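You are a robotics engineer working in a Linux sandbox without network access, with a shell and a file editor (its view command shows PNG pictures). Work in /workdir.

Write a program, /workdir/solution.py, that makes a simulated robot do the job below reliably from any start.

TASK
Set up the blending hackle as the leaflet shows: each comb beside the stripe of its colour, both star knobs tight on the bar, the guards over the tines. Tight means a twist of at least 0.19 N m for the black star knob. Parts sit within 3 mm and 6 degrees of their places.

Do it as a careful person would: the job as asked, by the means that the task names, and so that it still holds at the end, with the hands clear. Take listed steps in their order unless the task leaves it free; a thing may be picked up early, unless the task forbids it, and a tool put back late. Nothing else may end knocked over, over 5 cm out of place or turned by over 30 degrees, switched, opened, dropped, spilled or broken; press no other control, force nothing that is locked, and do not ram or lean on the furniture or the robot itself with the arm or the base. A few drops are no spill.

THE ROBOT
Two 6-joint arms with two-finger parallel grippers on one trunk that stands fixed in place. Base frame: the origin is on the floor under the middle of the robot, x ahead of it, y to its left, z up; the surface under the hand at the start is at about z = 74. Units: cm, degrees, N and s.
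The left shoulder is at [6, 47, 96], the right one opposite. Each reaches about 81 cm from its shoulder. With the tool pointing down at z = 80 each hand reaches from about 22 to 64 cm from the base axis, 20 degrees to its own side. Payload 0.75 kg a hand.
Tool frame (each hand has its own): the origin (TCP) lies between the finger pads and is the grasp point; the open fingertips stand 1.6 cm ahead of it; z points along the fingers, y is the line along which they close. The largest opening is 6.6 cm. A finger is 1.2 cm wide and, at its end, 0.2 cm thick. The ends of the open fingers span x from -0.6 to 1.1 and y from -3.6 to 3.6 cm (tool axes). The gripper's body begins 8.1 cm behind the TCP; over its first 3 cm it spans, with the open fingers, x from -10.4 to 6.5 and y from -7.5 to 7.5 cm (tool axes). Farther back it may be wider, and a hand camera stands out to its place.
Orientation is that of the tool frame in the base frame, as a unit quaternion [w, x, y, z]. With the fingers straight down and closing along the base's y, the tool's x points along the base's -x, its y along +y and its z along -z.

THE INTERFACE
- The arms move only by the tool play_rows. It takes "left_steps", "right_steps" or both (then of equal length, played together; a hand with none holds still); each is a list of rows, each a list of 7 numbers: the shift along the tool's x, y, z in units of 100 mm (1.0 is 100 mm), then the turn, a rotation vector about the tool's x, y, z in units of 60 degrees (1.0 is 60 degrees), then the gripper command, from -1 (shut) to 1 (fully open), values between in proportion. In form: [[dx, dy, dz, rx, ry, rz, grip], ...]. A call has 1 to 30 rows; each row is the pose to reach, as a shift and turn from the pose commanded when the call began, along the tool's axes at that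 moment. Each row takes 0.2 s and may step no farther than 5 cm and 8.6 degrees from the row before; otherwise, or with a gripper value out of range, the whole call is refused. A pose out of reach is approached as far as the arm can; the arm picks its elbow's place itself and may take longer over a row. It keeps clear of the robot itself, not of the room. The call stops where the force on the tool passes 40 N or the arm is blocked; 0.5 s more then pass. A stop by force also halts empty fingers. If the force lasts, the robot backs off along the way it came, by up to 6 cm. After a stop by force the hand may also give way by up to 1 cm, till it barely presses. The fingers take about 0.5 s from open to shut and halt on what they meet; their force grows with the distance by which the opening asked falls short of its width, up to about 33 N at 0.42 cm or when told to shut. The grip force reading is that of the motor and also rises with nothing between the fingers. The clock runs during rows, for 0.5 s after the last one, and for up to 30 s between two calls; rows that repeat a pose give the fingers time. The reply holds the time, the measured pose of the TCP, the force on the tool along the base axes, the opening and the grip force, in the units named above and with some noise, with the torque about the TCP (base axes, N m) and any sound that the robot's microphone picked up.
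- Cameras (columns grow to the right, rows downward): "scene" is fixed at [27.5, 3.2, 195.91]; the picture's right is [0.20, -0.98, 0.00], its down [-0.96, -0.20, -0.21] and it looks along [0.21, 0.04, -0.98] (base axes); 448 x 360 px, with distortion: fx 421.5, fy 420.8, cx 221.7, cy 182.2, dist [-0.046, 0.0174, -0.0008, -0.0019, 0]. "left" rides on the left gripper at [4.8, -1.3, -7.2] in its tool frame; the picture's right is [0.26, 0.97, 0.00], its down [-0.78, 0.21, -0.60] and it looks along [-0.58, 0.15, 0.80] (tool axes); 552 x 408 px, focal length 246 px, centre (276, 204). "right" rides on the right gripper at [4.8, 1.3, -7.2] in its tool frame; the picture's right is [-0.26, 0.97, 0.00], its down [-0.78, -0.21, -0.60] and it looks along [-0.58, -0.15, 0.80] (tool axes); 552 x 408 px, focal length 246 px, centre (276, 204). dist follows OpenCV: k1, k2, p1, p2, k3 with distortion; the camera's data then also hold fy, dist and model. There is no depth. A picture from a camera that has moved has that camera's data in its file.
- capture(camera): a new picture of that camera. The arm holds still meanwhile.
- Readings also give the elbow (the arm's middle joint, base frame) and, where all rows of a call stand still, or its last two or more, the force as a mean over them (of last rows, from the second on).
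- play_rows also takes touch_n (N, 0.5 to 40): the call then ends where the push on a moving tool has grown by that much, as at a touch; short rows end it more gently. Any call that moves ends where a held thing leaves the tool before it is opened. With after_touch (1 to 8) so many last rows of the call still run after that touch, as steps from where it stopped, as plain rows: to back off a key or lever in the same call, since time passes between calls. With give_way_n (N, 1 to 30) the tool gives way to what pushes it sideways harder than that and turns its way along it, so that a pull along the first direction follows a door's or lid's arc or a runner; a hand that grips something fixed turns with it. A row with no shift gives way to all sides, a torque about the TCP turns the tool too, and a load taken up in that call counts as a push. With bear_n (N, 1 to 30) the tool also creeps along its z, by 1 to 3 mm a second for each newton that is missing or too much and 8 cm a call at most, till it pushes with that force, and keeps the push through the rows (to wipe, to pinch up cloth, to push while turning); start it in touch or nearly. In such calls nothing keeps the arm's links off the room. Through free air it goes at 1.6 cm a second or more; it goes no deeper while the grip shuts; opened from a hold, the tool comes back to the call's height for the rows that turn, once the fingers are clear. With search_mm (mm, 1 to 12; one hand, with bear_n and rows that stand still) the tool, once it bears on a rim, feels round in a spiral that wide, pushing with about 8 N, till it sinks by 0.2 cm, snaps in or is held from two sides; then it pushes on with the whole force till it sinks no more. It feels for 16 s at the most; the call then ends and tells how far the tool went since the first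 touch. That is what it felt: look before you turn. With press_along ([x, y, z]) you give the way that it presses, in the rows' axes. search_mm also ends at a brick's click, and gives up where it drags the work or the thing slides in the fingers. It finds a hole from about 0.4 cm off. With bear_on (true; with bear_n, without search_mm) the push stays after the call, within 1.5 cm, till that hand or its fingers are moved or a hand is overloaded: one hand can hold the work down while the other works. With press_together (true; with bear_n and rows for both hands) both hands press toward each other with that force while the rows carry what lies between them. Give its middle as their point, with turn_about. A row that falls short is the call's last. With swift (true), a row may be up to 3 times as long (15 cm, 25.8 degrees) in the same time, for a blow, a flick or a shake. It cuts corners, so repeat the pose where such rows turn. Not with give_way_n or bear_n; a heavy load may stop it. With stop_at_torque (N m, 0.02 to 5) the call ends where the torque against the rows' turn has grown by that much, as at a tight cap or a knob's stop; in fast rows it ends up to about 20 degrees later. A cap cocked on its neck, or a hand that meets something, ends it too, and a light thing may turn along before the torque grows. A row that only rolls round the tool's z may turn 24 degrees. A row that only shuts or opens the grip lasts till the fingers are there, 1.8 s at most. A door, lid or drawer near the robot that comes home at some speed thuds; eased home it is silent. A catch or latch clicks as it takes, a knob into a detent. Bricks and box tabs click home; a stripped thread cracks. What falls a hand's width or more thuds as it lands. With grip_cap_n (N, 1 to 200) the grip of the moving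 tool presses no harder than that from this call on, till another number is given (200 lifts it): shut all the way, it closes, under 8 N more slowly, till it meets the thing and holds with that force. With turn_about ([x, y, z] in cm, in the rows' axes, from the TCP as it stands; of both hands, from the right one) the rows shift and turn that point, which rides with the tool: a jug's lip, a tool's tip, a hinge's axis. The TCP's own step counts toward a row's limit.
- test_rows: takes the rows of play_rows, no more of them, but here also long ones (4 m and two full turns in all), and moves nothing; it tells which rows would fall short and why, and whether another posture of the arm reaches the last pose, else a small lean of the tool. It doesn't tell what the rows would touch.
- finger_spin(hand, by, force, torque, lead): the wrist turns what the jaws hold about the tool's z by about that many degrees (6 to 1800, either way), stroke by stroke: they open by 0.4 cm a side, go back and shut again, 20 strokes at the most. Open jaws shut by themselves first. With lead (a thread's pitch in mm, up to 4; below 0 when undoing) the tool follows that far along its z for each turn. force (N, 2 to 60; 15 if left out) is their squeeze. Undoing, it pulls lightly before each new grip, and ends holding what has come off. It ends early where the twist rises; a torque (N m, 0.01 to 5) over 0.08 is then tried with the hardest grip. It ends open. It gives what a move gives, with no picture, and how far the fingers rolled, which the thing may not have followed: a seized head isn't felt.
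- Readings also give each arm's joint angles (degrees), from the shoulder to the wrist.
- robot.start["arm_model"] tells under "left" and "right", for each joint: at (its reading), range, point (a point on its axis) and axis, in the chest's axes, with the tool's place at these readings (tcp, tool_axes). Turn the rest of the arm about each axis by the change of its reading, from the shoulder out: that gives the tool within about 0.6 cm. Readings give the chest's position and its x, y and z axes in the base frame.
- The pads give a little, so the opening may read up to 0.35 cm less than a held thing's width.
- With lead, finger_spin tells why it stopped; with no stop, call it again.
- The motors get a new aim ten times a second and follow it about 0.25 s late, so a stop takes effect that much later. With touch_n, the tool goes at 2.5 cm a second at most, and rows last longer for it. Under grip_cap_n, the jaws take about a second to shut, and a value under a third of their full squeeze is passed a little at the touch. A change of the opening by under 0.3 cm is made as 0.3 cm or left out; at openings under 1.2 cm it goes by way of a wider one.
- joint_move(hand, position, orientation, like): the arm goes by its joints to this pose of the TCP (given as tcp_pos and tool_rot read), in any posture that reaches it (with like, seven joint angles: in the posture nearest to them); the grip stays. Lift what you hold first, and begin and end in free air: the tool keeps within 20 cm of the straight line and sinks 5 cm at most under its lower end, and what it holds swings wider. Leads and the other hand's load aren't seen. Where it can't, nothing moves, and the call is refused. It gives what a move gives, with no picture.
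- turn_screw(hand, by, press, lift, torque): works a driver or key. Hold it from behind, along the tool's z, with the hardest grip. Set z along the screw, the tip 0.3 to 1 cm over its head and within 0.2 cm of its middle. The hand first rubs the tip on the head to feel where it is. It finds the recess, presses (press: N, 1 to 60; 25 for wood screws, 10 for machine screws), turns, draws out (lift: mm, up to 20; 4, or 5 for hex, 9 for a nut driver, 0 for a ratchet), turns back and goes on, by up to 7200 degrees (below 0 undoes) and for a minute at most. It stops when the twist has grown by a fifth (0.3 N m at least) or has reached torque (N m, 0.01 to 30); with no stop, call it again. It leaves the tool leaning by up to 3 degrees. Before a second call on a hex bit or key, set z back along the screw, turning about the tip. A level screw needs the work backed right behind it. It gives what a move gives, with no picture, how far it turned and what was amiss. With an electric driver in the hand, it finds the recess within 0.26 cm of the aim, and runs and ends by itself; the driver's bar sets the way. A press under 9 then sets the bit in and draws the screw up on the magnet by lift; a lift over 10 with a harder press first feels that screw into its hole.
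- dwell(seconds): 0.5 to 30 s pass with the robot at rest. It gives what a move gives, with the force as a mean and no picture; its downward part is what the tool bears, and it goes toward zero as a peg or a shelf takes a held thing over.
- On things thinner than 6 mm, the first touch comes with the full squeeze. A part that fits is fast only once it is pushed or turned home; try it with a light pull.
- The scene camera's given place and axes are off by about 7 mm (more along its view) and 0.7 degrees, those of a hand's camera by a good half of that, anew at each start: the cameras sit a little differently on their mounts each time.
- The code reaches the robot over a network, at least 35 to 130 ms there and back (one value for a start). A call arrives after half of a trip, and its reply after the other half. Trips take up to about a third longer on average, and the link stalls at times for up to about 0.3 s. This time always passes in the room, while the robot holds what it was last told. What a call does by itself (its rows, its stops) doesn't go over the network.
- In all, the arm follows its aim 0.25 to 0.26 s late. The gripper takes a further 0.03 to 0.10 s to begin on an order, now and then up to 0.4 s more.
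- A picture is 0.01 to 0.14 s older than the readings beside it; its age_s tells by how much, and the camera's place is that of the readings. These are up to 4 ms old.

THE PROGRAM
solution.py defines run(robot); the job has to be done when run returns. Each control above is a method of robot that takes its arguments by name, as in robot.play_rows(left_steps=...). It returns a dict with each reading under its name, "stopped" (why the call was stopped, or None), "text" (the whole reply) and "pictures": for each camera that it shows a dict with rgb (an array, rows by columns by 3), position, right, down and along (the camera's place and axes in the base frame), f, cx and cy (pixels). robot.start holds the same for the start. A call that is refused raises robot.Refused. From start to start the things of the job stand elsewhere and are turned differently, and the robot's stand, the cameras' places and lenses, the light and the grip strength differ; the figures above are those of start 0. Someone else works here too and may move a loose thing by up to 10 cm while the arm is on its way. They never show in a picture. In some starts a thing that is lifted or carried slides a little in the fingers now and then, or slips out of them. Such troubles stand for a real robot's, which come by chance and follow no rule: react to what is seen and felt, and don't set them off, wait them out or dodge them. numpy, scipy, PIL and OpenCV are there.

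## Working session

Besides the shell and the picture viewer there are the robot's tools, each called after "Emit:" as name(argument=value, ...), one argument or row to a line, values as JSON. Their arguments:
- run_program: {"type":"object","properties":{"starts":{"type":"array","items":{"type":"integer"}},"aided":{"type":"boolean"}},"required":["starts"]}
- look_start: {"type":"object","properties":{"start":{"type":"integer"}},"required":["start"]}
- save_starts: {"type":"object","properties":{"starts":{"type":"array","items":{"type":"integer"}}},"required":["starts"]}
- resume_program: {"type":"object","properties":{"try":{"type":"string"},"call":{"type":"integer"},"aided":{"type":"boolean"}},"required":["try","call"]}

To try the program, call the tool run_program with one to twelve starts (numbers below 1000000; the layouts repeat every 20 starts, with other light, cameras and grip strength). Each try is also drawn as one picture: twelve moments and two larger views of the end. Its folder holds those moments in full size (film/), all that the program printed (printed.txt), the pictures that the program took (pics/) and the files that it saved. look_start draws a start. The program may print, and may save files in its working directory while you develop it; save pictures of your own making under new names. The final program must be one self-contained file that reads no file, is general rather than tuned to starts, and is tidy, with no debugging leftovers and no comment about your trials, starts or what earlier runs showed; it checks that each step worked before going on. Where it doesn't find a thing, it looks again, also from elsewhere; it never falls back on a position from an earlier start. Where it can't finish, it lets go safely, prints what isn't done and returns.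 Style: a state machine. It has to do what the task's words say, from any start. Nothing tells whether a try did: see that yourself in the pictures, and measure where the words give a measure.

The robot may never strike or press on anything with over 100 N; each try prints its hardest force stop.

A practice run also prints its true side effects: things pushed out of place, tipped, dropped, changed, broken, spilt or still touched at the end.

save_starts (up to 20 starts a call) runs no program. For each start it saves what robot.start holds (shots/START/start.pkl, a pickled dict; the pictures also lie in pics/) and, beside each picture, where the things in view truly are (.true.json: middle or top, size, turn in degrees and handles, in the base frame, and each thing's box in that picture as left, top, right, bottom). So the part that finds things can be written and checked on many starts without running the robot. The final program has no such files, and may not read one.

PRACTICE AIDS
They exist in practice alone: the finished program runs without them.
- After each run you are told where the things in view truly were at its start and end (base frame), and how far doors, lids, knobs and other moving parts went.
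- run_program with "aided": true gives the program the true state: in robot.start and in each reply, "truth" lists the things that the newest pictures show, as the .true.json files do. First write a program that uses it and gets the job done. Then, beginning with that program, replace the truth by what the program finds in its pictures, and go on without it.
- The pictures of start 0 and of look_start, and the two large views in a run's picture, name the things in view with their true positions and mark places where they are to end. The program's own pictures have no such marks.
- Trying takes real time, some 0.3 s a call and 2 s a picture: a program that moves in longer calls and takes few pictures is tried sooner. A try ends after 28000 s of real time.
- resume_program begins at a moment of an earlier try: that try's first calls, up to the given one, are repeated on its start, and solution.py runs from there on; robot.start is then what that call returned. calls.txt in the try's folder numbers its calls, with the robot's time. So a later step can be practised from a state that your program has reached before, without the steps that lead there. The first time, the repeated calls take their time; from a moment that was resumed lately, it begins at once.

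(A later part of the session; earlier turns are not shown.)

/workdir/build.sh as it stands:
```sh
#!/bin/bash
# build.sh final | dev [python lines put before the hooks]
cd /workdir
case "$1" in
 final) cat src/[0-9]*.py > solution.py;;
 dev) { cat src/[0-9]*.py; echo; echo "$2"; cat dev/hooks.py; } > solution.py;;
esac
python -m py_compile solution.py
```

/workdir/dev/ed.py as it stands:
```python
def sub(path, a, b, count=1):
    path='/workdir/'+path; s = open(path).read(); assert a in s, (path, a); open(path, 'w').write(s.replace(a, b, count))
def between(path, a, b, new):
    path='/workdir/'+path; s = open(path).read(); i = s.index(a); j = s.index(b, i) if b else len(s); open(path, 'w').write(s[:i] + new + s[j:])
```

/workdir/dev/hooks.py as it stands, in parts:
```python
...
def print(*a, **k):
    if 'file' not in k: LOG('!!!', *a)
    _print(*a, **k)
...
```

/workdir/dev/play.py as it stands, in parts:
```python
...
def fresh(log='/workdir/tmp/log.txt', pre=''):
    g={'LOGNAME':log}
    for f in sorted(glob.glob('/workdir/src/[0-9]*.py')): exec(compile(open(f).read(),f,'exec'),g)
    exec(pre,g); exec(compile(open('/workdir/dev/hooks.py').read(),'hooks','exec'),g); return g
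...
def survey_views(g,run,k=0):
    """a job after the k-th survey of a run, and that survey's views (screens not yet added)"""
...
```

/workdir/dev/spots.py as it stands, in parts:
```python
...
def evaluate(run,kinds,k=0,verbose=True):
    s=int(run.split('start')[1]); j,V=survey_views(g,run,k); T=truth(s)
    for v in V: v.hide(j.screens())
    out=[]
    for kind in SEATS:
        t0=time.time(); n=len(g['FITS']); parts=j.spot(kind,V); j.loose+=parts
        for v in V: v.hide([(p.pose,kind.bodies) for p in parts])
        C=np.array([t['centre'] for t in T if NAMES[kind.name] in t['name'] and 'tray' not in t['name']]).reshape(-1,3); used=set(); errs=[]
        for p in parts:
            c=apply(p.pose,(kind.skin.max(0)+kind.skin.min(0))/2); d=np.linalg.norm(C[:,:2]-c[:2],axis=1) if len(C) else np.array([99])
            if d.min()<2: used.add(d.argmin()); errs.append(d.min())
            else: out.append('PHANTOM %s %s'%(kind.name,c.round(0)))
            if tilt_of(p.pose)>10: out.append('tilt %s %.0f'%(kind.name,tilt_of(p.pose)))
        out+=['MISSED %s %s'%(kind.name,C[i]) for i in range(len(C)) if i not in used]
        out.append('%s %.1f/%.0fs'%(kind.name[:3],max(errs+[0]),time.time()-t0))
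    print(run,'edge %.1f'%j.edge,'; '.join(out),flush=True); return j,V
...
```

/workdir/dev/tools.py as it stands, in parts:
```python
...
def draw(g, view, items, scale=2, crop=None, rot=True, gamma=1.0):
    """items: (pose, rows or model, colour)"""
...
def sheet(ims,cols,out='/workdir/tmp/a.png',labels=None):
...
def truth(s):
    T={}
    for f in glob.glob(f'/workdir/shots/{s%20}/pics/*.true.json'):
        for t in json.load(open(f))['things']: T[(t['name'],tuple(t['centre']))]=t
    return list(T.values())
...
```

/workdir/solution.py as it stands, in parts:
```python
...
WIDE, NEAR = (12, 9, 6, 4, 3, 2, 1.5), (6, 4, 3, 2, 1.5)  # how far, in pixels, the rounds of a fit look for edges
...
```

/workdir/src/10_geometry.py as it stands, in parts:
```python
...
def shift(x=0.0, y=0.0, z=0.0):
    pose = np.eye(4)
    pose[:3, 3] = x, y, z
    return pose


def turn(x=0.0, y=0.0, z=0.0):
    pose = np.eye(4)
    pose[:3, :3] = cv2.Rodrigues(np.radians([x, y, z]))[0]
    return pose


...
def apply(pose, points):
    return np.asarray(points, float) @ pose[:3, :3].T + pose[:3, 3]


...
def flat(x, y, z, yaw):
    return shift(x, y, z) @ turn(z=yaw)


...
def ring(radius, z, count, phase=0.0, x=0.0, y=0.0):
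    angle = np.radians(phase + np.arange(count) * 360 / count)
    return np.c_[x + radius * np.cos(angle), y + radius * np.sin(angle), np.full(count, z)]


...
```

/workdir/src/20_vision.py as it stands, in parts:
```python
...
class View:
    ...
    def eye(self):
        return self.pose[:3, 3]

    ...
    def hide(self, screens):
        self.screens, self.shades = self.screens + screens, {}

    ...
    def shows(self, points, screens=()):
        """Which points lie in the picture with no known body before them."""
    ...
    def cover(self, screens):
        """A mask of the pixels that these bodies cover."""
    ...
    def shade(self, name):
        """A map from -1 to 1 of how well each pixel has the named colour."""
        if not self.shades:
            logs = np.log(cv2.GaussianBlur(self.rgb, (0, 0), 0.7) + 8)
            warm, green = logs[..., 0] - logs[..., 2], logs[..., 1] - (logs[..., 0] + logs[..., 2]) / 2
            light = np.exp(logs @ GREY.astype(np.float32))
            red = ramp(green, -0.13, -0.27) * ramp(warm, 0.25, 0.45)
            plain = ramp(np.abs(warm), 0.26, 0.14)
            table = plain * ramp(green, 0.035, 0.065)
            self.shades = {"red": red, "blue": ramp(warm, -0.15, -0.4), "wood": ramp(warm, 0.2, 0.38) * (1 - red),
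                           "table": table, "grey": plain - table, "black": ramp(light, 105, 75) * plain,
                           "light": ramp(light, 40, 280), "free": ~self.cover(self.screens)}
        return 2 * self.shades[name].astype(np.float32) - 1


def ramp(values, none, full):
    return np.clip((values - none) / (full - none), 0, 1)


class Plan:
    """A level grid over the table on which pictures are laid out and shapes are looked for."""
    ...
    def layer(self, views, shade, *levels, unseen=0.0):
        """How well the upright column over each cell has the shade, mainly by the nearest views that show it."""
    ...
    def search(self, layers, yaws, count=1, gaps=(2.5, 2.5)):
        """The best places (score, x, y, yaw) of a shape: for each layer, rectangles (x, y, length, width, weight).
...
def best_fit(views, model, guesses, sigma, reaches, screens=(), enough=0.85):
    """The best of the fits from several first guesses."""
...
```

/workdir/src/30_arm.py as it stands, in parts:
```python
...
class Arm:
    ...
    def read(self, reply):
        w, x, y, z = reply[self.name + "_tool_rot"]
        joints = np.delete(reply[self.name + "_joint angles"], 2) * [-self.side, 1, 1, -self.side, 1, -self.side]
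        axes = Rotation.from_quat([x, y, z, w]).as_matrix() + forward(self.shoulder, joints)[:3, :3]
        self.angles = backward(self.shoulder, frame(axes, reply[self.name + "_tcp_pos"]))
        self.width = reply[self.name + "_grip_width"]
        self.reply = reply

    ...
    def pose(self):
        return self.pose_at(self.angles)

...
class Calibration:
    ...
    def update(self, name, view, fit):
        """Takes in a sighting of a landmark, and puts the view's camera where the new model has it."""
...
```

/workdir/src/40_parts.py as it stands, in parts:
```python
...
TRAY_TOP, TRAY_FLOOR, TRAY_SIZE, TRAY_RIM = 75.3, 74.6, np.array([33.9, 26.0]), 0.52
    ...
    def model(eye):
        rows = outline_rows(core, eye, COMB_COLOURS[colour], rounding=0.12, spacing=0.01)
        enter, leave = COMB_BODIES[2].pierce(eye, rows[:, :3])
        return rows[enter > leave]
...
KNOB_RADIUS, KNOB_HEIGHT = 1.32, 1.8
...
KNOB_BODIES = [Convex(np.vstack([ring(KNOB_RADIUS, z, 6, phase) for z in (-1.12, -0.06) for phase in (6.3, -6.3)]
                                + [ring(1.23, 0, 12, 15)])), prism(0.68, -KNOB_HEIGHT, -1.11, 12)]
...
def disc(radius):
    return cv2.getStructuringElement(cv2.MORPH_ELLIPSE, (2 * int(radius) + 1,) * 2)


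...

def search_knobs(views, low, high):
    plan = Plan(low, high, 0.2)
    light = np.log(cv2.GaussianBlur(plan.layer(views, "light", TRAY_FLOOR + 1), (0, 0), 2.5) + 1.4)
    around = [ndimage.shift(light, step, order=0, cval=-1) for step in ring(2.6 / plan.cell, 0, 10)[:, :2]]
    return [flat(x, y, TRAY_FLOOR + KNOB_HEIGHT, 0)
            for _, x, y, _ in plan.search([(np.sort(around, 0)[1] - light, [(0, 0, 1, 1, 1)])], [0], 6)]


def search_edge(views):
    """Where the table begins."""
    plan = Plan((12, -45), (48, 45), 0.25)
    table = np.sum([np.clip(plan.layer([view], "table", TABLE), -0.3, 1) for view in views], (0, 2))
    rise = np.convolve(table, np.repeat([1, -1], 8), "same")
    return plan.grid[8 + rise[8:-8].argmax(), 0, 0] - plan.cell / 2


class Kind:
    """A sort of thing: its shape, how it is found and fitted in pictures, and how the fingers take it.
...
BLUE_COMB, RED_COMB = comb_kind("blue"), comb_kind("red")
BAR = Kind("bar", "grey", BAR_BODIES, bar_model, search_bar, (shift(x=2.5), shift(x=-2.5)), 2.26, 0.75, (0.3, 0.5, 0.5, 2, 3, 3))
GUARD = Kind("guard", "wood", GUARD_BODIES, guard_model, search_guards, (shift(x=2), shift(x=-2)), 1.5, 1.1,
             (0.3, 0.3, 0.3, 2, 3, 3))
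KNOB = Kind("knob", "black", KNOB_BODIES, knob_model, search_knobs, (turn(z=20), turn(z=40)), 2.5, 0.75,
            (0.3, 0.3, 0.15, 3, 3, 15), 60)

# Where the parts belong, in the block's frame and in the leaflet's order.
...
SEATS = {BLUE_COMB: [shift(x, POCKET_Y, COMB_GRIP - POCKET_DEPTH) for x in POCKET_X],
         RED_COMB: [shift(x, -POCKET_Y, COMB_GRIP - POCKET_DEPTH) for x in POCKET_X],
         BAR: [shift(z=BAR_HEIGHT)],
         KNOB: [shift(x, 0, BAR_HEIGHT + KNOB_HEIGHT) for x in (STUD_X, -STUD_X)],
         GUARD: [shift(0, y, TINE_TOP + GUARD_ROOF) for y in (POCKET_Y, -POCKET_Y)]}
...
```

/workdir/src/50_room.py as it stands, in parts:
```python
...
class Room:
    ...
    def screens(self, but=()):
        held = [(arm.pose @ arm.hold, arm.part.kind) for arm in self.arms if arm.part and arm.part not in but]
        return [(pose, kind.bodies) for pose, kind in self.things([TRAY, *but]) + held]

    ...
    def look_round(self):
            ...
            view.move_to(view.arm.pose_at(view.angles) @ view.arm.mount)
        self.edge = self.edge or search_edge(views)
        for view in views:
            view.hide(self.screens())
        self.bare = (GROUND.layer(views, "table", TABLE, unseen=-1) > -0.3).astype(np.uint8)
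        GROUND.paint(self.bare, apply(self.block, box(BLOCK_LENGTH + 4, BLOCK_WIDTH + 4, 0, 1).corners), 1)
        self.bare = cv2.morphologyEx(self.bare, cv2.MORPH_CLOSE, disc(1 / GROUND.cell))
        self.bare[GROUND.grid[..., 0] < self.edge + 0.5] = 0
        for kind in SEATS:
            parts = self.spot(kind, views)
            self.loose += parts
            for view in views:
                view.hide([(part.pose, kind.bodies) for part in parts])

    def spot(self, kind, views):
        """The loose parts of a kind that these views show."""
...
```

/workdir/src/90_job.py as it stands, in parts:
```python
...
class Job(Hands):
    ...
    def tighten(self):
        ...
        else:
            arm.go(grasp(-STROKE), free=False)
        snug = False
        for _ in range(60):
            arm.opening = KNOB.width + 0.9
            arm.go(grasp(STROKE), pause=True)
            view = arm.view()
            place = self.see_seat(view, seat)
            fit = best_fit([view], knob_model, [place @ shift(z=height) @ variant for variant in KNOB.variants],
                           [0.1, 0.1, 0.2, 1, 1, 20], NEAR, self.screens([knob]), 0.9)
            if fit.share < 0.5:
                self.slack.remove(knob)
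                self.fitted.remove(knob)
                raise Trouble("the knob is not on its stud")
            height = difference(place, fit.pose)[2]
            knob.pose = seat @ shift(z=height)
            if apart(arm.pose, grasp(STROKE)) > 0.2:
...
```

View /workdir/tmp/a.png

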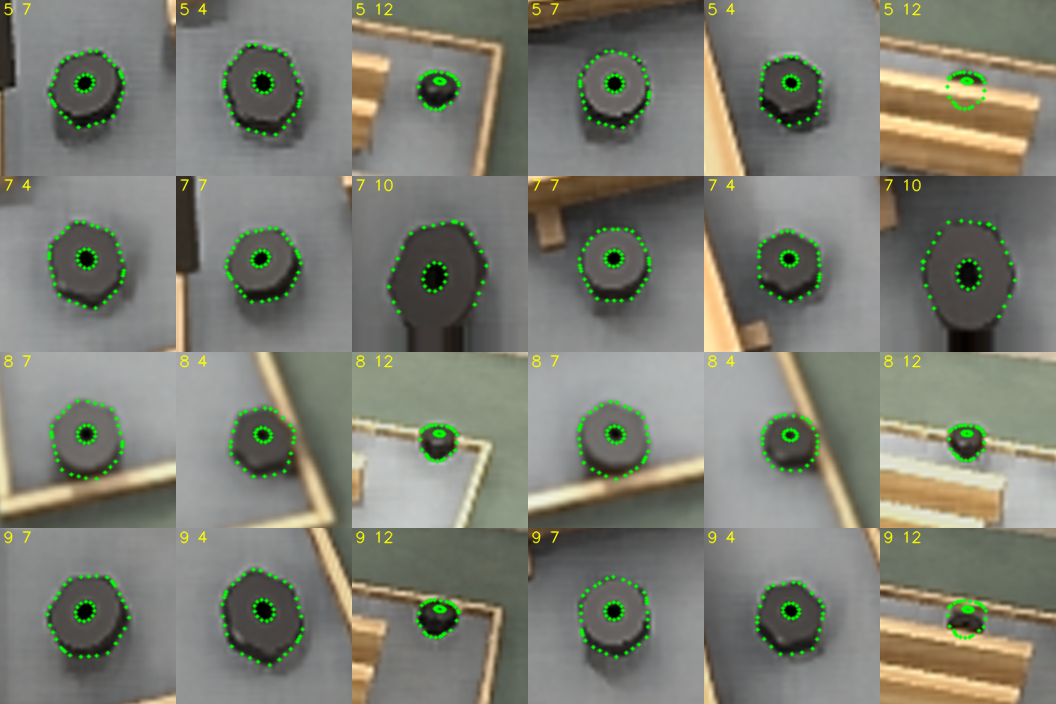

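```bash
cd /workdir && python - <<'EOF'
import sys; sys.path.insert(0,'dev')
from ed import *
between('src/40_parts.py','def search_knobs','def search_edge','''def search_knobs(views, low, high):
    plan, spots = Plan(low, high, 0.2), 0
    for view in views:
        light = np.log(cv2.GaussianBlur(plan.layer([view], "light", TRAY_FLOOR + 1.2, unseen=1), (0, 0), 2.5) + 1.4)
        around = [ndimage.shift(light, step, order=0, cval=-1) for step in ring(2.4 / plan.cell, 0, 10)[:, :2]]
        plain = 1 - np.maximum(plan.layer([view], "wood", TRAY_FLOOR + 1.2), 0)
        spots = spots + plain * np.maximum(np.sort(around, 0)[2] - light, 0)
    return [flat(x, y, TRAY_FLOOR + KNOB_HEIGHT, 0) for _, x, y, _ in plan.search([(spots, [(0, 0, 1, 1, 1)])], [0], 10)]


''')
sub('src/20_vision.py','"black": ramp(light, 105, 75) * plain','"black": ramp(light, 135, 95) * plain')
sub('src/50_room.py','''        for kind in SEATS:
            parts = self.spot''','''        for kind in (BLUE_COMB, RED_COMB, BAR, GUARD, KNOB):
            parts = self.spot''')
sub('dev/spots.py','for kind in SEATS:','for kind in (BLUE_COMB, RED_COMB, BAR, GUARD, KNOB):')
sub('dev/spots.py',"        out.append('%s %.1f/%.0fs'","        if kind is KNOB: out.append(str([l.split()[-2:] for l in open('/workdir/tmp/log.txt').read().split('spot')[-1].split('\\n')[1:-2]]).replace(\"'\",''))\n        out.append('%s %.1f/%.0fs'")
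EOF
python dev/spots.py '019_*,020_*'
```

```text
019_start1 edge 22.4 blu 0.7/1s; red 0.5/1s; bar 0.2/1s; gua 0.2/1s; [[0.62, 20], [0.47, 15], [0.52, 16], [0.58, 18], [0.47, 15], [0.98, 42], [0.36, 12], [0.41, 12], [0.42, 14], [0.90, 38]]; kno 0.3/2s
020_start0 edge 32.1 blu 1.2/1s; red 1.3/1s; bar 0.9/1s; gua 1.0/1s; [[0.98, 43], [0.69, 22], [0.74, 23], [0.58, 18], [1.00, 37], [0.56, 18], [0.89, 33], [0.50, 19], [0.34, 12], [0.21, 8]]; kno 1.0/2s
020_start2 edge 31.6 blu 0.8/1s; red 0.8/1s; bar 0.6/1s; gua 0.7/1s; [[1.00, 44], [1.00, 44], [0.52, 13], [0.69, 11], [0.41, 13], [0.43, 9], [0.00, 6], [0.50, 11], [0.00, 6], [0.56, 20]]; kno 0.7/2s
020_start3 edge 27.1 blu 1.1/1s; red 0.8/1s; bar 0.5/1s; gua 0.6/1s; [[0.95, 41], [0.52, 17], [0.64, 21], [0.64, 21], [0.59, 19], [0.55, 18], [0.39, 14], [1.00, 36], [0.53, 19], [0.33, 12]]; kno 0.8/2s
020_start4 edge 26.9 blu 0.6/1s; red 0.6/1s; bar 0.4/1s; gua 0.5/1s; [[0.67, 24], [0.97, 35], [0.70, 21], [0.44, 15], [0.67, 24], [0.26, 8], [0.50, 15], [0.47, 18], [0.40, 14], [0.27, 8]]; kno 0.7/2s
020_start5 edge 27.6 blu 0.4/1s; red 0.4/1s; bar 0.3/1s; gua 0.3/1s; PHANTOM knob [ 42. -30.  76.]; MISSED knob [ 43.9 -43.1  75.5]; [[1.00, 43], [0.50, 17], [0.65, 24], [0.53, 18], [0.59, 20], [0.53, 19], [0.44, 12], [0.68, 15], [0.38, 14], [0.47, 15]]; kno 0.1/2s
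020_start6 edge 21.6 blu 1.0/1s; red 1.1/1s; bar 0.6/1s; gua 0.5/1s; [[0.98, 42], [0.43, 16], [0.98, 42], [0.00, 7], [0.39, 12], [1.00, 36], [0.00, 7], [0.34, 10], [0.36, 13], [0.35, 11]]; kno 0.4/2s
020_start7 edge 27.1 blu 0.6/1s; red 0.6/1s; bar 0.7/1s; gua 0.7/1s; [[1.00, 44], [0.45, 14], [0.47, 17], [0.28, 9], [0.41, 14], [0.29, 5], [0.33, 10], [1.00, 37], [0.00, 0], [0.42, 17]]; kno 0.7/2s
020_start8 edge 32.1 blu 0.7/1s; red 0.8/1s; bar 0.3/1s; gua 0.6/1s; [[0.91, 39], [1.00, 37], [0.26, 8], [0.39, 12], [0.89, 32], [0.91, 31], [0.40, 10], [0.26, 9], [0.27, 8], [0.00, 0]]; kno 0.5/2s
020_start9 edge 22.4 blu 0.3/1s; red 0.3/1s; bar 0.2/1s; gua 0.3/1s; MISSED knob [ 41.6 -42.9  75.5]; [[1.00, 43], [0.43, 13], [0.49, 18], [0.51, 19], [0.38, 12], [0.19, 5], [0.53, 23], [0.23, 10], [0.00, 7], [0.00, 5]]; kno 0.2/2s
020_start10 edge 32.6 blu 0.5/1s; red 0.5/1s; bar 0.3/1s; gua 0.5/1s; PHANTOM knob [ 64. -27.  76.]; [[1.00, 44], [0.60, 26], [0.69, 22], [0.64, 21], [0.50, 16], [0.56, 18], [0.76, 25], [0.66, 21], [0.59, 19], [0.45, 13]]; kno 0.1/2s
```

```bash
cd /workdir && cat > tmp/kn.py <<'EOF'
import sys; sys.path.insert(0,'/workdir/dev')
from play import *; from tools import *
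g=fresh(); globals().update({k:v for k,v in g.items() if k not in('print','run')})
ims=[];labs=[]
for run in ['020_start5','020_start9']:
    s=int(run.split('start')[1]); j,V=survey_views(g,run); T=truth(s)
    for v in V: v.hide(j.screens())
    for kind in (BLUE_COMB,RED_COMB,BAR,GUARD):
        parts=j.spot(kind,V)
        for v in V: v.hide([(p.pose,kind.bodies) for p in parts])
    plan=Plan((j.edge+.5,-66),(j.edge+46,-10),.2)
    for view in V:
        if view.arm.side>0: continue
        light = np.log(cv2.GaussianBlur(plan.layer([view], "light", TRAY_FLOOR + 1.2, unseen=1), (0, 0), 2.5) + 1.4)
        around = [ndimage.shift(light, step, order=0, cval=-1) for step in ring(2.4 / plan.cell, 0, 10)[:, :2]]
        plain = 1 - np.maximum(plan.layer([view], "wood", TRAY_FLOOR + 1.2), 0)
        sc=plain * np.maximum(np.sort(around, 0)[2] - light, 0)
        im=np.dstack([np.clip((light+1)*130,0,255)]*3); im[...,0]=np.clip(im[...,0]+sc*250,0,255)
        ims.append(im.astype('u1')); labs.append(view.n)
sheet(ims,4,labels=labs)
EOF
python tmp/kn.py
```

```text
(no output)
```

View /workdir/tmp/a.png

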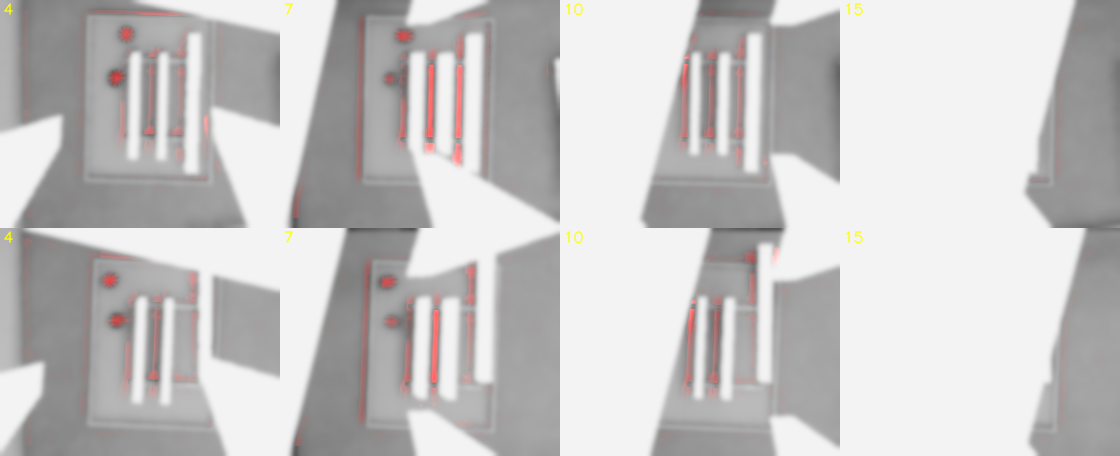

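```bash
cd /workdir && python - <<'EOF'
import sys; sys.path.insert(0,'dev')
from ed import *
between('src/40_parts.py','def search_knobs','def search_edge','''def search_knobs(views, low, high):
    """Dark spots, each compared with as much of its surroundings as a view shows."""
    plan, spots = Plan(low, high, 0.2), 0
    middle, around = np.pad(disc(5), 8) / disc(5).sum(), disc(13) - np.pad(disc(9), 4)
    for view in views:
        seen = (plan.layer([view], "free", TRAY_FLOOR + 1.2) > 0.5).astype(np.float32)
        light = np.log(plan.layer([view], "light", TRAY_FLOOR + 1.2) + 1.4)
        share, mean, square = (cv2.filter2D(seen * light ** k, -1, around / around.sum()) for k in range(3))
        mean, square = mean / (share + 1e-3), square / (share + 1e-3)
        dark = mean - 0.7 * np.sqrt(np.abs(square - mean ** 2)) - cv2.filter2D(light, -1, middle)
        spots = spots + np.maximum(dark, 0) * share * ramp(cv2.filter2D(seen, -1, middle), 0.6, 0.9)
    return [flat(x, y, TRAY_FLOOR + KNOB_HEIGHT, 0) for _, x, y, _ in plan.search([(spots, [(0, 0, 1, 1, 1)])], [0], 6)]


''')
EOF
python dev/spots.py '019_*,020_*'
```

```text
019_start1 edge 22.4 blu 0.7/1s; red 0.5/1s; bar 0.2/1s; gua 0.2/1s; [[0.98, 42], [0.88, 37], [0.31, 12], [0.36, 14], [0.00, 0], [0.28, 11]]; kno 0.3/2s
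020_start0 edge 32.1 blu 1.2/1s; red 1.3/1s; bar 0.9/1s; gua 1.0/1s; [[0.98, 43], [1.00, 42], [0.38, 12], [0.89, 33], [0.00, 5], [0.00, 0]]; kno 1.0/1s
020_start2 edge 31.6 blu 0.8/1s; red 0.8/1s; bar 0.6/1s; gua 0.7/1s; [[1.00, 44], [1.00, 44], [0.25, 11], [0.53, 19], [0.00, 4], [0.35, 12]]; kno 0.7/1s
020_start3 edge 27.1 blu 1.1/1s; red 0.8/1s; bar 0.5/1s; gua 0.6/1s; [[0.95, 41], [1.00, 36], [0.41, 13], [0.51, 20], [0.33, 14], [0.37, 14]]; kno 0.8/1s
020_start4 edge 26.9 blu 0.6/1s; red 0.6/1s; bar 0.4/1s; gua 0.5/1s; [[0.67, 24], [0.97, 35], [0.29, 11], [0.41, 15], [0.00, 1], [0.67, 24]]; kno 0.7/2s
020_start5 edge 27.6 blu 0.4/1s; red 0.4/1s; bar 0.3/1s; gua 0.3/1s; [[1.00, 43], [0.56, 20], [1.00, 36], [0.00, 0], [0.00, 7], [0.00, 0]]; kno 0.1/2s
020_start6 edge 21.6 blu 1.0/1s; red 1.1/1s; bar 0.6/1s; gua 0.5/1s; [[0.98, 42], [0.98, 42], [0.42, 16], [0.41, 13], [0.35, 13], [0.00, 5]]; kno 0.4/1s
020_start7 edge 27.1 blu 0.6/1s; red 0.6/1s; bar 0.7/1s; gua 0.7/1s; [[1.00, 44], [0.00, 7], [0.00, 0], [0.76, 19], [0.00, 4], [0.21, 8]]; kno 0.5/2s
020_start8 edge 32.1 blu 0.7/1s; red 0.8/1s; bar 0.3/1s; gua 0.6/1s; [[0.88, 38], [1.00, 37], [0.00, 6], [0.00, 0], [0.00, 4], [0.00, 0]]; kno 0.5/2s
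020_start9 edge 22.4 blu 0.3/1s; red 0.3/1s; bar 0.2/1s; gua 0.3/1s; [[1.00, 43], [0.57, 24], [0.00, 0], [0.46, 18], [0.00, 0], [0.56, 20]]; kno 1.4/1s
020_start10 edge 32.6 blu 0.5/1s; red 0.5/1s; bar 0.3/1s; gua 0.5/1s; PHANTOM knob [ 47. -47.  75.]; [[1.00, 44], [0.63, 27], [0.00, 0], [0.50, 16], [0.00, 0], [0.00, 0]]; kno 0.1/1s
```

```bash
cd /workdir && python - <<'EOF'
import sys; sys.path.insert(0,'dev')
from ed import *
between('src/40_parts.py','def search_knobs','def search_edge','''def search_knobs(views, low, high):
    """Spots from which it gets lighter in all directions."""
    plan, spots = Plan(low, high, 0.2), 0
    for view in views:
        light = np.log(cv2.GaussianBlur(plan.layer([view], "light", TRAY_FLOOR + 1.3), (0, 0), 1) + 1.4)
        light[plan.layer([view], "free", TRAY_FLOOR + 1.3) < 0.5] = np.nan
        rises = [np.subtract(*(ndimage.shift(light, radius * way, order=0, cval=np.nan) for radius in (1.9, 0.9)))
                 for way in ring(1 / plan.cell, 0, 12)[:, :2]]
        spots = spots + np.maximum(np.clip(np.nan_to_num(rises) / 0.2, -1, 1).mean(0), 0) ** 3
    return [flat(x, y, TRAY_FLOOR + KNOB_HEIGHT, 0) for _, x, y, _ in plan.search([(spots, [(0, 0, 0.6, 0.6, 1)])], [0], 6)]


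''')
EOF
python dev/spots.py '019_*,020_*'
```

```text
019_start1 edge 22.4 blu 0.7/1s; red 0.5/1s; bar 0.2/1s; gua 0.2/1s; MISSED knob [ 33.6 -38.9  75.5]; [[0.98, 42], [0.31, 12], [0.80, 12], [0.44, 17], [0.00, 0], [0.00, 0]]; kno 0.1/2s
020_start0 edge 32.1 blu 1.2/1s; red 1.3/1s; bar 0.9/1s; gua 1.0/1s; [[1.00, 42], [0.33, 14], [0.89, 32], [0.00, 0], [0.58, 22], [0.17, 7]]; kno 1.4/2s
020_start2 edge 31.6 blu 0.8/1s; red 0.8/1s; bar 0.6/1s; gua 0.7/1s; [[1.00, 43], [1.00, 44], [0.23, 10], [0.00, 4], [0.53, 19], [0.14, 5]]; kno 0.7/2s
020_start3 edge 27.1 blu 1.1/1s; red 0.8/1s; bar 0.5/1s; gua 0.6/1s; [[0.95, 41], [1.00, 42], [0.16, 7], [0.51, 20], [0.44, 17], [0.37, 14]]; kno 0.8/2s
020_start4 edge 26.9 blu 0.6/1s; red 0.6/1s; bar 0.4/1s; gua 0.5/1s; [[0.93, 41], [0.67, 24], [0.29, 11], [0.41, 15], [0.67, 24], [0.00, 1]]; kno 0.7/2s
020_start5 edge 27.6 blu 0.4/1s; red 0.4/1s; bar 0.3/1s; gua 0.3/1s; [[1.00, 43], [0.14, 6], [0.57, 20], [1.00, 36], [0.00, 0], [0.46, 17]]; kno 0.1/2s
020_start6 edge 21.6 blu 1.0/1s; red 1.1/1s; bar 0.6/1s; gua 0.5/1s; [[0.98, 42], [0.98, 42], [0.42, 16], [0.38, 14], [0.00, 0], [0.00, 0]]; kno 0.4/2s
020_start7 edge 27.1 blu 0.6/1s; red 0.6/1s; bar 0.7/1s; gua 0.7/1s; MISSED knob [ 41.7 -41.4  75.5]; [[1.00, 44], [0.00, 7], [0.50, 20], [0.16, 7], [0.00, 0], [0.00, 0]]; kno 0.5/2s
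020_start8 edge 32.1 blu 0.7/1s; red 0.8/1s; bar 0.3/1s; gua 0.6/1s; [[1.00, 37], [0.97, 35], [0.00, 6], [0.00, 0], [0.00, 0], [0.00, 7]]; kno 0.5/2s
020_start9 edge 22.4 blu 0.3/1s; red 0.3/1s; bar 0.2/1s; gua 0.3/1s; [[1.00, 43], [0.58, 25], [0.94, 34], [0.46, 18], [0.00, 0], [0.00, 0]]; kno 1.4/2s
020_start10 edge 32.6 blu 0.5/1s; red 0.5/1s; bar 0.3/1s; gua 0.5/1s; PHANTOM knob [ 47. -47.  75.]; [[1.00, 44], [0.63, 27], [0.00, 0], [0.00, 0], [0.00, 0], [0.00, 0]]; kno 0.1/2s
```

```bash
cd /workdir && cat > tmp/kn.py <<'EOF'
import sys; sys.path.insert(0,'/workdir/dev')
from play import *; from tools import *
g=fresh(); globals().update({k:v for k,v in g.items() if k not in('print','run')})
ims=[];labs=[]
for run in ['019_start1','020_start7','020_start9']:
    s=int(run.split('start')[1]); j,V=survey_views(g,run); T=truth(s)
    for v in V: v.hide(j.screens())
    for kind in (BLUE_COMB,RED_COMB,BAR,GUARD):
        parts=j.spot(kind,V)
        for v in V: v.hide([(p.pose,kind.bodies) for p in parts])
    print([p[:2,3].round(1).tolist() for p in KNOB.search(V,(j.edge+.5,-66),(j.edge+46,58))], [t['centre'] for t in T if 'knob' in t['name']])
    plan=Plan((j.edge+.5,-54),(j.edge+30,-26),.2)
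    for view in V:
        if view.n not in (4,7,10,12): continue
        light = np.log(cv2.GaussianBlur(plan.layer([view], "light", TRAY_FLOOR + 1.3), (0, 0), 1) + 1.4)
        light[plan.layer([view], "free", TRAY_FLOOR + 1.3) < 0.5] = np.nan
        rises = [np.subtract(*(ndimage.shift(light, radius * way, order=0, cval=np.nan) for radius in (1.9, 0.9)))
                 for way in ring(1 / plan.cell, 0, 12)[:, :2]]
        sc=np.maximum(np.clip(np.nan_to_num(rises) / 0.2, -1, 1).mean(0), 0) ** 3
        im=np.dstack([np.clip((np.nan_to_num(light,nan=1)+1)*130,0,255)]*3); im[...,0]=np.clip(im[...,0]+sc*350,0,255)
        ims.append(cv2.resize(im.astype('u1'),None,fx=2,fy=2)); labs.append(view.n)
sheet(ims,4,labels=labs)
EOF
python tmp/kn.py
```

```text
[[38.1, -41.8], [29.1, 17.2], [33.3, -39.4], [58.7, 19.6], [50.1, 19.0], [46.5, 18.6]] [[33.6, -38.9, 75.5], [38.3, -41.3, 75.5]]
[[33.8, -39.0], [31.4, 21.6], [41.4, -41.8], [34.0, -36.4], [60.8, 19.2], [50.8, 20.0]] [[34.3, -39.5, 75.5], [41.7, -41.4, 75.5]]
[[33.3, -44.4], [41.5, -44.8], [33.5, -41.8], [29.5, 19.0], [59.5, 20.4], [48.1, 19.8]] [[33.4, -44.2, 75.5], [41.6, -42.9, 75.5]]
```

View /workdir/tmp/a.png

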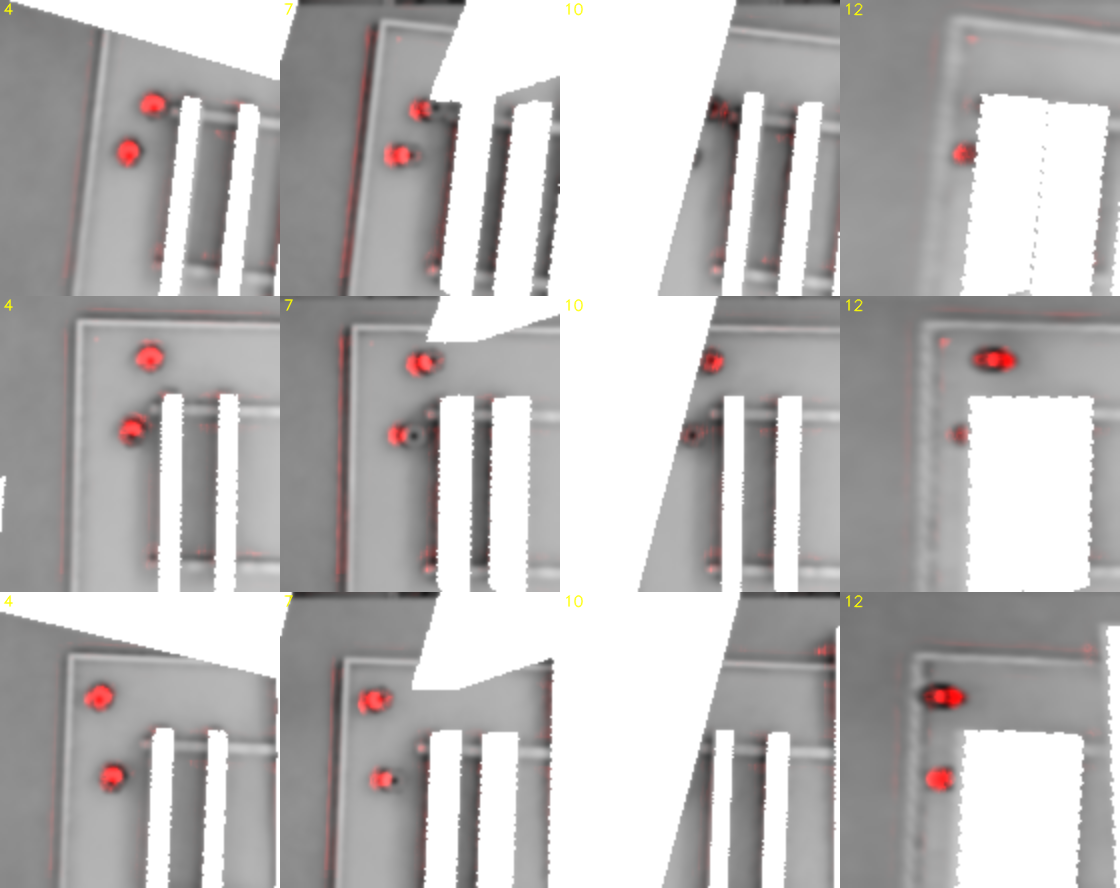

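```bash
cd /workdir && cat > tmp/kn.py <<'EOF'
import sys; sys.path.insert(0,'/workdir/dev')
from play import *; from tools import *
g=fresh(); globals().update({k:v for k,v in g.items() if k not in('print','run')})
ims=[];labs=[]
for run,ks in [('019_start1',[2]),('020_start7',[2]),('020_start9',[1])]:
    s=int(run.split('start')[1]); j,V=survey_views(g,run); T=truth(s)
    for v in V: v.hide(j.screens())
    for kind in (BLUE_COMB,RED_COMB,BAR,GUARD):
        parts=j.spot(kind,V)
        for v in V: v.hide([(p.pose,kind.bodies) for p in parts])
    G=KNOB.search(V,(j.edge+.5,-66),(j.edge+46,58))
    for k in ks:
            guess=G[k]; print(run,guess[:3,3],[t['centre'] for t in T if 'knob' in t['name']])
            points = apply(guess, KNOB.model(np.array([0.0, 10.0, 30.0]))[:, :3])
            ranked = sorted(V, key=lambda v: -v.shows(points).mean() / np.linalg.norm(v.eye - guess[:3, 3]))
            for v in ranked[:4]:
                f=best_fit([v], KNOB.model, [guess @ x for x in KNOB.variants], [1.5,1.5,.7,3,3,20], NEAR, (), .9)
                inside=v.cover([(f.pose,KNOB.bodies[:1])])
                print('  ',v.n,'%.2f %d'%(f.share,f.count),v.rgb[inside].mean(0), v.shade('black')[inside].mean(),f.pose[:3,3])
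                ims.append(draw(g,v,[(guess,KNOB.model,(255,0,0)),(f.pose,KNOB.model,(0,255,0))],scale=5,crop=50)); labs.append('%d %d'%(s,v.n))
sheet(ims,4,labels=labs)
EOF
python tmp/kn.py
```

```text
019_start1 [ 33.27 -39.4   76.4 ] [[33.6, -38.9, 75.5], [38.3, -41.3, 75.5]]
   4 0.38 16 [86.21 84.49 84.27] 0.50741047 [ 33.19 -39.54  76.29]
   7 0.51 21 [74.47 72.27 71.18] 0.88457596 [ 33.63 -39.69  76.23]
   12 0.80 12 [170.22 140.73 105.53] -0.8037114 [ 33.44 -38.83  76.19]
   10 0.50 6 [51.55 47.92 45.53] 0.9177315 [ 33.46 -39.72  76.39]
020_start7 [ 41.42 -41.8   76.4 ] [[34.3, -39.5, 75.5], [41.7, -41.4, 75.5]]
   7 0.44 19 [78.86 76.73 75.27] 0.7795409 [ 41.38 -41.74  76.25]
   4 0.50 20 [95.41 93.96 92.95] 0.19098961 [ 41.31 -41.83  76.53]
   10 0.50 12 [70.99 68.11 66.83] 0.8690491 [ 41.51 -41.87  76.49]
   12 0.76 19 [177.51 145.77 106.54] -0.8244187 [ 41.38 -41.16  76.18]
020_start9 [ 41.47 -44.8   76.4 ] [[33.4, -44.2, 75.5], [41.6, -42.9, 75.5]]
   7 0.58 25 [95.33 94.23 93.35] 0.28617704 [ 41.7 -44.3  76.5]
   4 0.53 19 [90.98 89.66 88.64] 0.25749564 [ 41.42 -43.8   76.28]
   12 0.58 19 [107.54  90.65  70.64] -0.7491231 [ 41.57 -44.74  76.41]
   9 0.62 15 [155.94 127.72  90.69] -1.0 [ 41.43 -43.99  76.04]
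```

View /workdir/tmp/a.png

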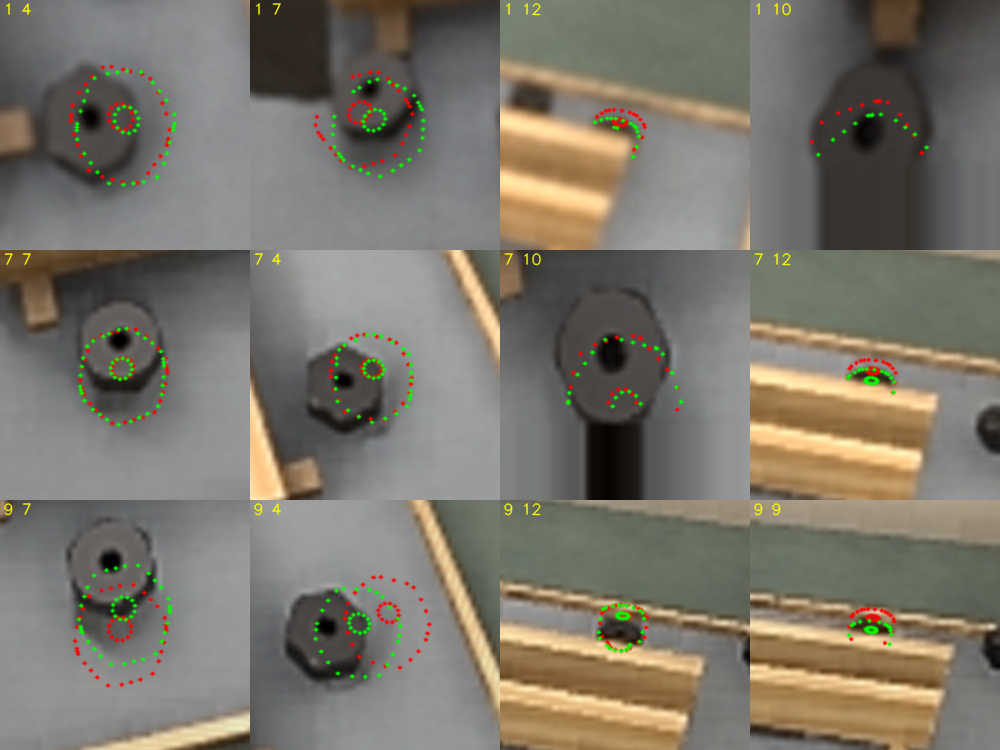

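```bash
cd /workdir && python - <<'EOF'
import sys; sys.path.insert(0,'dev')
from ed import *
sub('src/40_parts.py','''        spots = spots + np.maximum(np.clip(np.nan_to_num(rises) / 0.2, -1, 1).mean(0), 0) ** 3
''','''        near = 1 / (1 + (np.linalg.norm(plan.grid - view.eye[:2], axis=2) / 30) ** 4)
        spots = spots + near * np.maximum(np.clip(np.nan_to_num(rises) / 0.2, -1, 1).mean(0), 0) ** 3
''')
sub('src/40_parts.py','''KNOB = Kind("knob", "black", KNOB_BODIES, knob_model, search_knobs, (turn(z=20), turn(z=40)), 2.5, 0.75,
            (0.3, 0.3, 0.15, 3, 3, 15), 60)''','''KNOB = Kind("knob", "black", KNOB_BODIES, knob_model, search_knobs,
            [turn(z=20), turn(z=40), *(turn(z=72 * k) @ shift(x=0.8) for k in range(5))], 2.5, 0.75,
            (0.3, 0.3, 0.15, 3, 3, 15), 60)''')
sub('src/90_job.py','[place @ shift(z=height) @ variant for variant in KNOB.variants]','[place @ shift(z=height) @ turn(z=angle) for angle in (0, 20, 40)]')
EOF
python dev/spots.py '019_*,020_*'
```

```text
019_start1 edge 22.4 blu 0.7/1s; red 0.5/1s; bar 0.2/1s; gua 0.2/1s; [[0.98, 42], [0.86, 37], [0.57, 17], [0.65, 20], [0.60, 12], [0.59, 19]]; kno 0.3/5s
020_start0 edge 32.1 blu 1.2/1s; red 1.3/1s; bar 0.9/2s; gua 1.0/1s; [[0.95, 40], [1.00, 44], [0.53, 19], [0.56, 22], [0.85, 17], [0.34, 15]]; kno 1.0/4s
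020_start2 edge 31.6 blu 0.8/1s; red 0.8/1s; bar 0.6/1s; gua 0.7/2s; [[1.00, 44], [1.00, 44], [0.51, 22], [0.74, 20], [0.59, 10], [0.53, 19]]; kno 0.7/4s
020_start3 edge 27.1 blu 1.1/1s; red 0.8/1s; bar 0.5/1s; gua 0.6/1s; [[1.00, 42], [0.95, 41], [0.54, 15], [0.50, 19], [0.67, 18], [0.64, 7]]; kno 0.8/4s
020_start4 edge 26.9 blu 0.6/1s; red 0.6/1s; bar 0.4/1s; gua 0.5/1s; [[0.97, 35], [0.67, 24], [0.43, 10], [0.38, 14], [0.44, 18], [0.71, 17]]; kno 0.7/5s
020_start5 edge 27.6 blu 0.4/1s; red 0.4/1s; bar 0.3/1s; gua 0.3/1s; [[1.00, 43], [1.00, 36], [0.68, 17], [0.85, 22], [0.58, 21], [0.69, 24]]; kno 0.3/4s
020_start6 edge 21.6 blu 1.0/1s; red 1.1/1s; bar 0.6/1s; gua 0.5/1s; [[0.98, 42], [0.98, 42], [0.60, 9], [0.61, 17], [0.25, 9], [0.22, 8]]; kno 0.4/4s
020_start7 edge 27.1 blu 0.6/1s; red 0.6/1s; bar 0.7/1s; gua 0.7/1s; [[1.00, 44], [1.00, 39], [0.76, 19], [0.72, 21], [0.30, 13], [0.55, 16]]; kno 0.7/4s
020_start8 edge 32.1 blu 0.7/1s; red 0.8/1s; bar 0.3/1s; gua 0.6/1s; [[0.94, 34], [1.00, 37], [0.45, 15], [0.65, 15], [0.50, 20], [0.21, 9]]; kno 0.5/4s
020_start9 edge 22.4 blu 0.3/1s; red 0.3/1s; bar 0.2/1s; gua 0.3/1s; [[1.00, 43], [0.93, 40], [0.79, 26], [0.54, 14], [0.68, 13], [0.56, 20]]; kno 0.2/4s
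020_start10 edge 32.6 blu 0.5/1s; red 0.5/1s; bar 0.3/1s; gua 0.5/1s; PHANTOM knob [ 47. -47.  75.]; [[1.00, 44], [0.65, 28], [0.57, 21], [0.59, 17], [0.57, 21], [0.28, 10]]; kno 0.1/4s
```

```bash
cd /workdir && cat > tmp/kn2.py <<'EOF'
import sys; sys.path.insert(0,'/workdir/dev')
from play import *; from tools import *
g=fresh(); globals().update({k:v for k,v in g.items() if k not in('print','run')})
_s=Plan.search
for d in sorted(glob.glob('/workdir/runs/019_*')+glob.glob('/workdir/runs/020_*')):
    run=d.split('/')[-1]; j,V=survey_views(g,run)
    for v in V: v.hide(j.screens())
    Plan.search=_s
    for kind in (BLUE_COMB,RED_COMB,BAR,GUARD):
        parts=j.spot(kind,V)
        for v in V: v.hide([(p.pose,kind.bodies) for p in parts])
    def s2(*a,**k):
        r=_s(*a,**k); print(run,np.array(r)[:,0].round(2), np.array(r)[2,1:3]); return r
    Plan.search=s2
    KNOB.search(V,(j.edge+.5,-66),(j.edge+46,58))
EOF
python tmp/kn2.py
```

```text
019_start1 [1.74 0.99 0.29 0.21 0.19 0.19] [ 49.67 -38.6 ]
020_start0 [2.37 1.03 0.33 0.28 0.23 0.22] [ 41.63 -33.6 ]
020_start10 [1.91 1.33 0.44 0.35 0.23 0.19] [ 44.33 -36.  ]
020_start2 [2.07 1.87 0.25 0.22 0.21 0.19] [ 47.33 -38.  ]
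020_start3 [1.7  1.42 0.31 0.29 0.27 0.19] [ 40.82 -37.6 ]
020_start4 [1.58 1.02 0.28 0.2  0.18 0.17] [ 34.77 -36.8 ]
020_start5 [1.74 0.84 0.34 0.24 0.21 0.17] [ 38.92 -34.4 ]
020_start6 [1.57 1.22 0.26 0.24 0.23 0.19] [ 37.52 -37.8 ]
020_start7 [1.85 0.85 0.31 0.28 0.21 0.2 ] [ 41.42 -43.2 ]
020_start8 [1.43 1.35 0.31 0.3  0.2  0.16] [ 46.83 -36.6 ]
020_start9 [1.82 1.16 0.29 0.25 0.17 0.16] [ 53.87 -40.4 ]
```

```bash
cd /workdir && python - <<'EOF'
import sys; sys.path.insert(0,'dev')
from ed import *
sub('src/40_parts.py','''    return [flat(x, y, TRAY_FLOOR + KNOB_HEIGHT, 0) for _, x, y, _ in plan.search([(spots, [(0, 0, 0.6, 0.6, 1)])], [0], 6)]
''','''    return [flat(x, y, TRAY_FLOOR + KNOB_HEIGHT, 0)
            for score, x, y, _ in plan.search([(spots, [(0, 0, 0.6, 0.6, 1)])], [0], 4) if score > 0.35]
''')
EOF
python dev/spots.py '020_start[0579]' && ./build.sh dev "STOP = lambda j, s: j.setbacks > 2"
```

```text
020_start0 edge 32.1 blu 1.2/1s; red 1.3/1s; bar 0.9/1s; gua 1.0/1s; [[0.95, 40], [1.00, 44]]; kno 1.0/1s
020_start5 edge 27.6 blu 0.4/1s; red 0.4/1s; bar 0.3/1s; gua 0.3/1s; [[1.00, 43], [1.00, 36]]; kno 0.3/1s
020_start7 edge 27.1 blu 0.6/1s; red 0.6/1s; bar 0.7/1s; gua 0.7/1s; [[1.00, 44], [1.00, 39]]; kno 0.7/1s
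020_start9 edge 22.4 blu 0.3/1s; red 0.3/1s; bar 0.2/1s; gua 0.3/1s; [[1.00, 43], [0.93, 40]]; kno 0.2/1s
```

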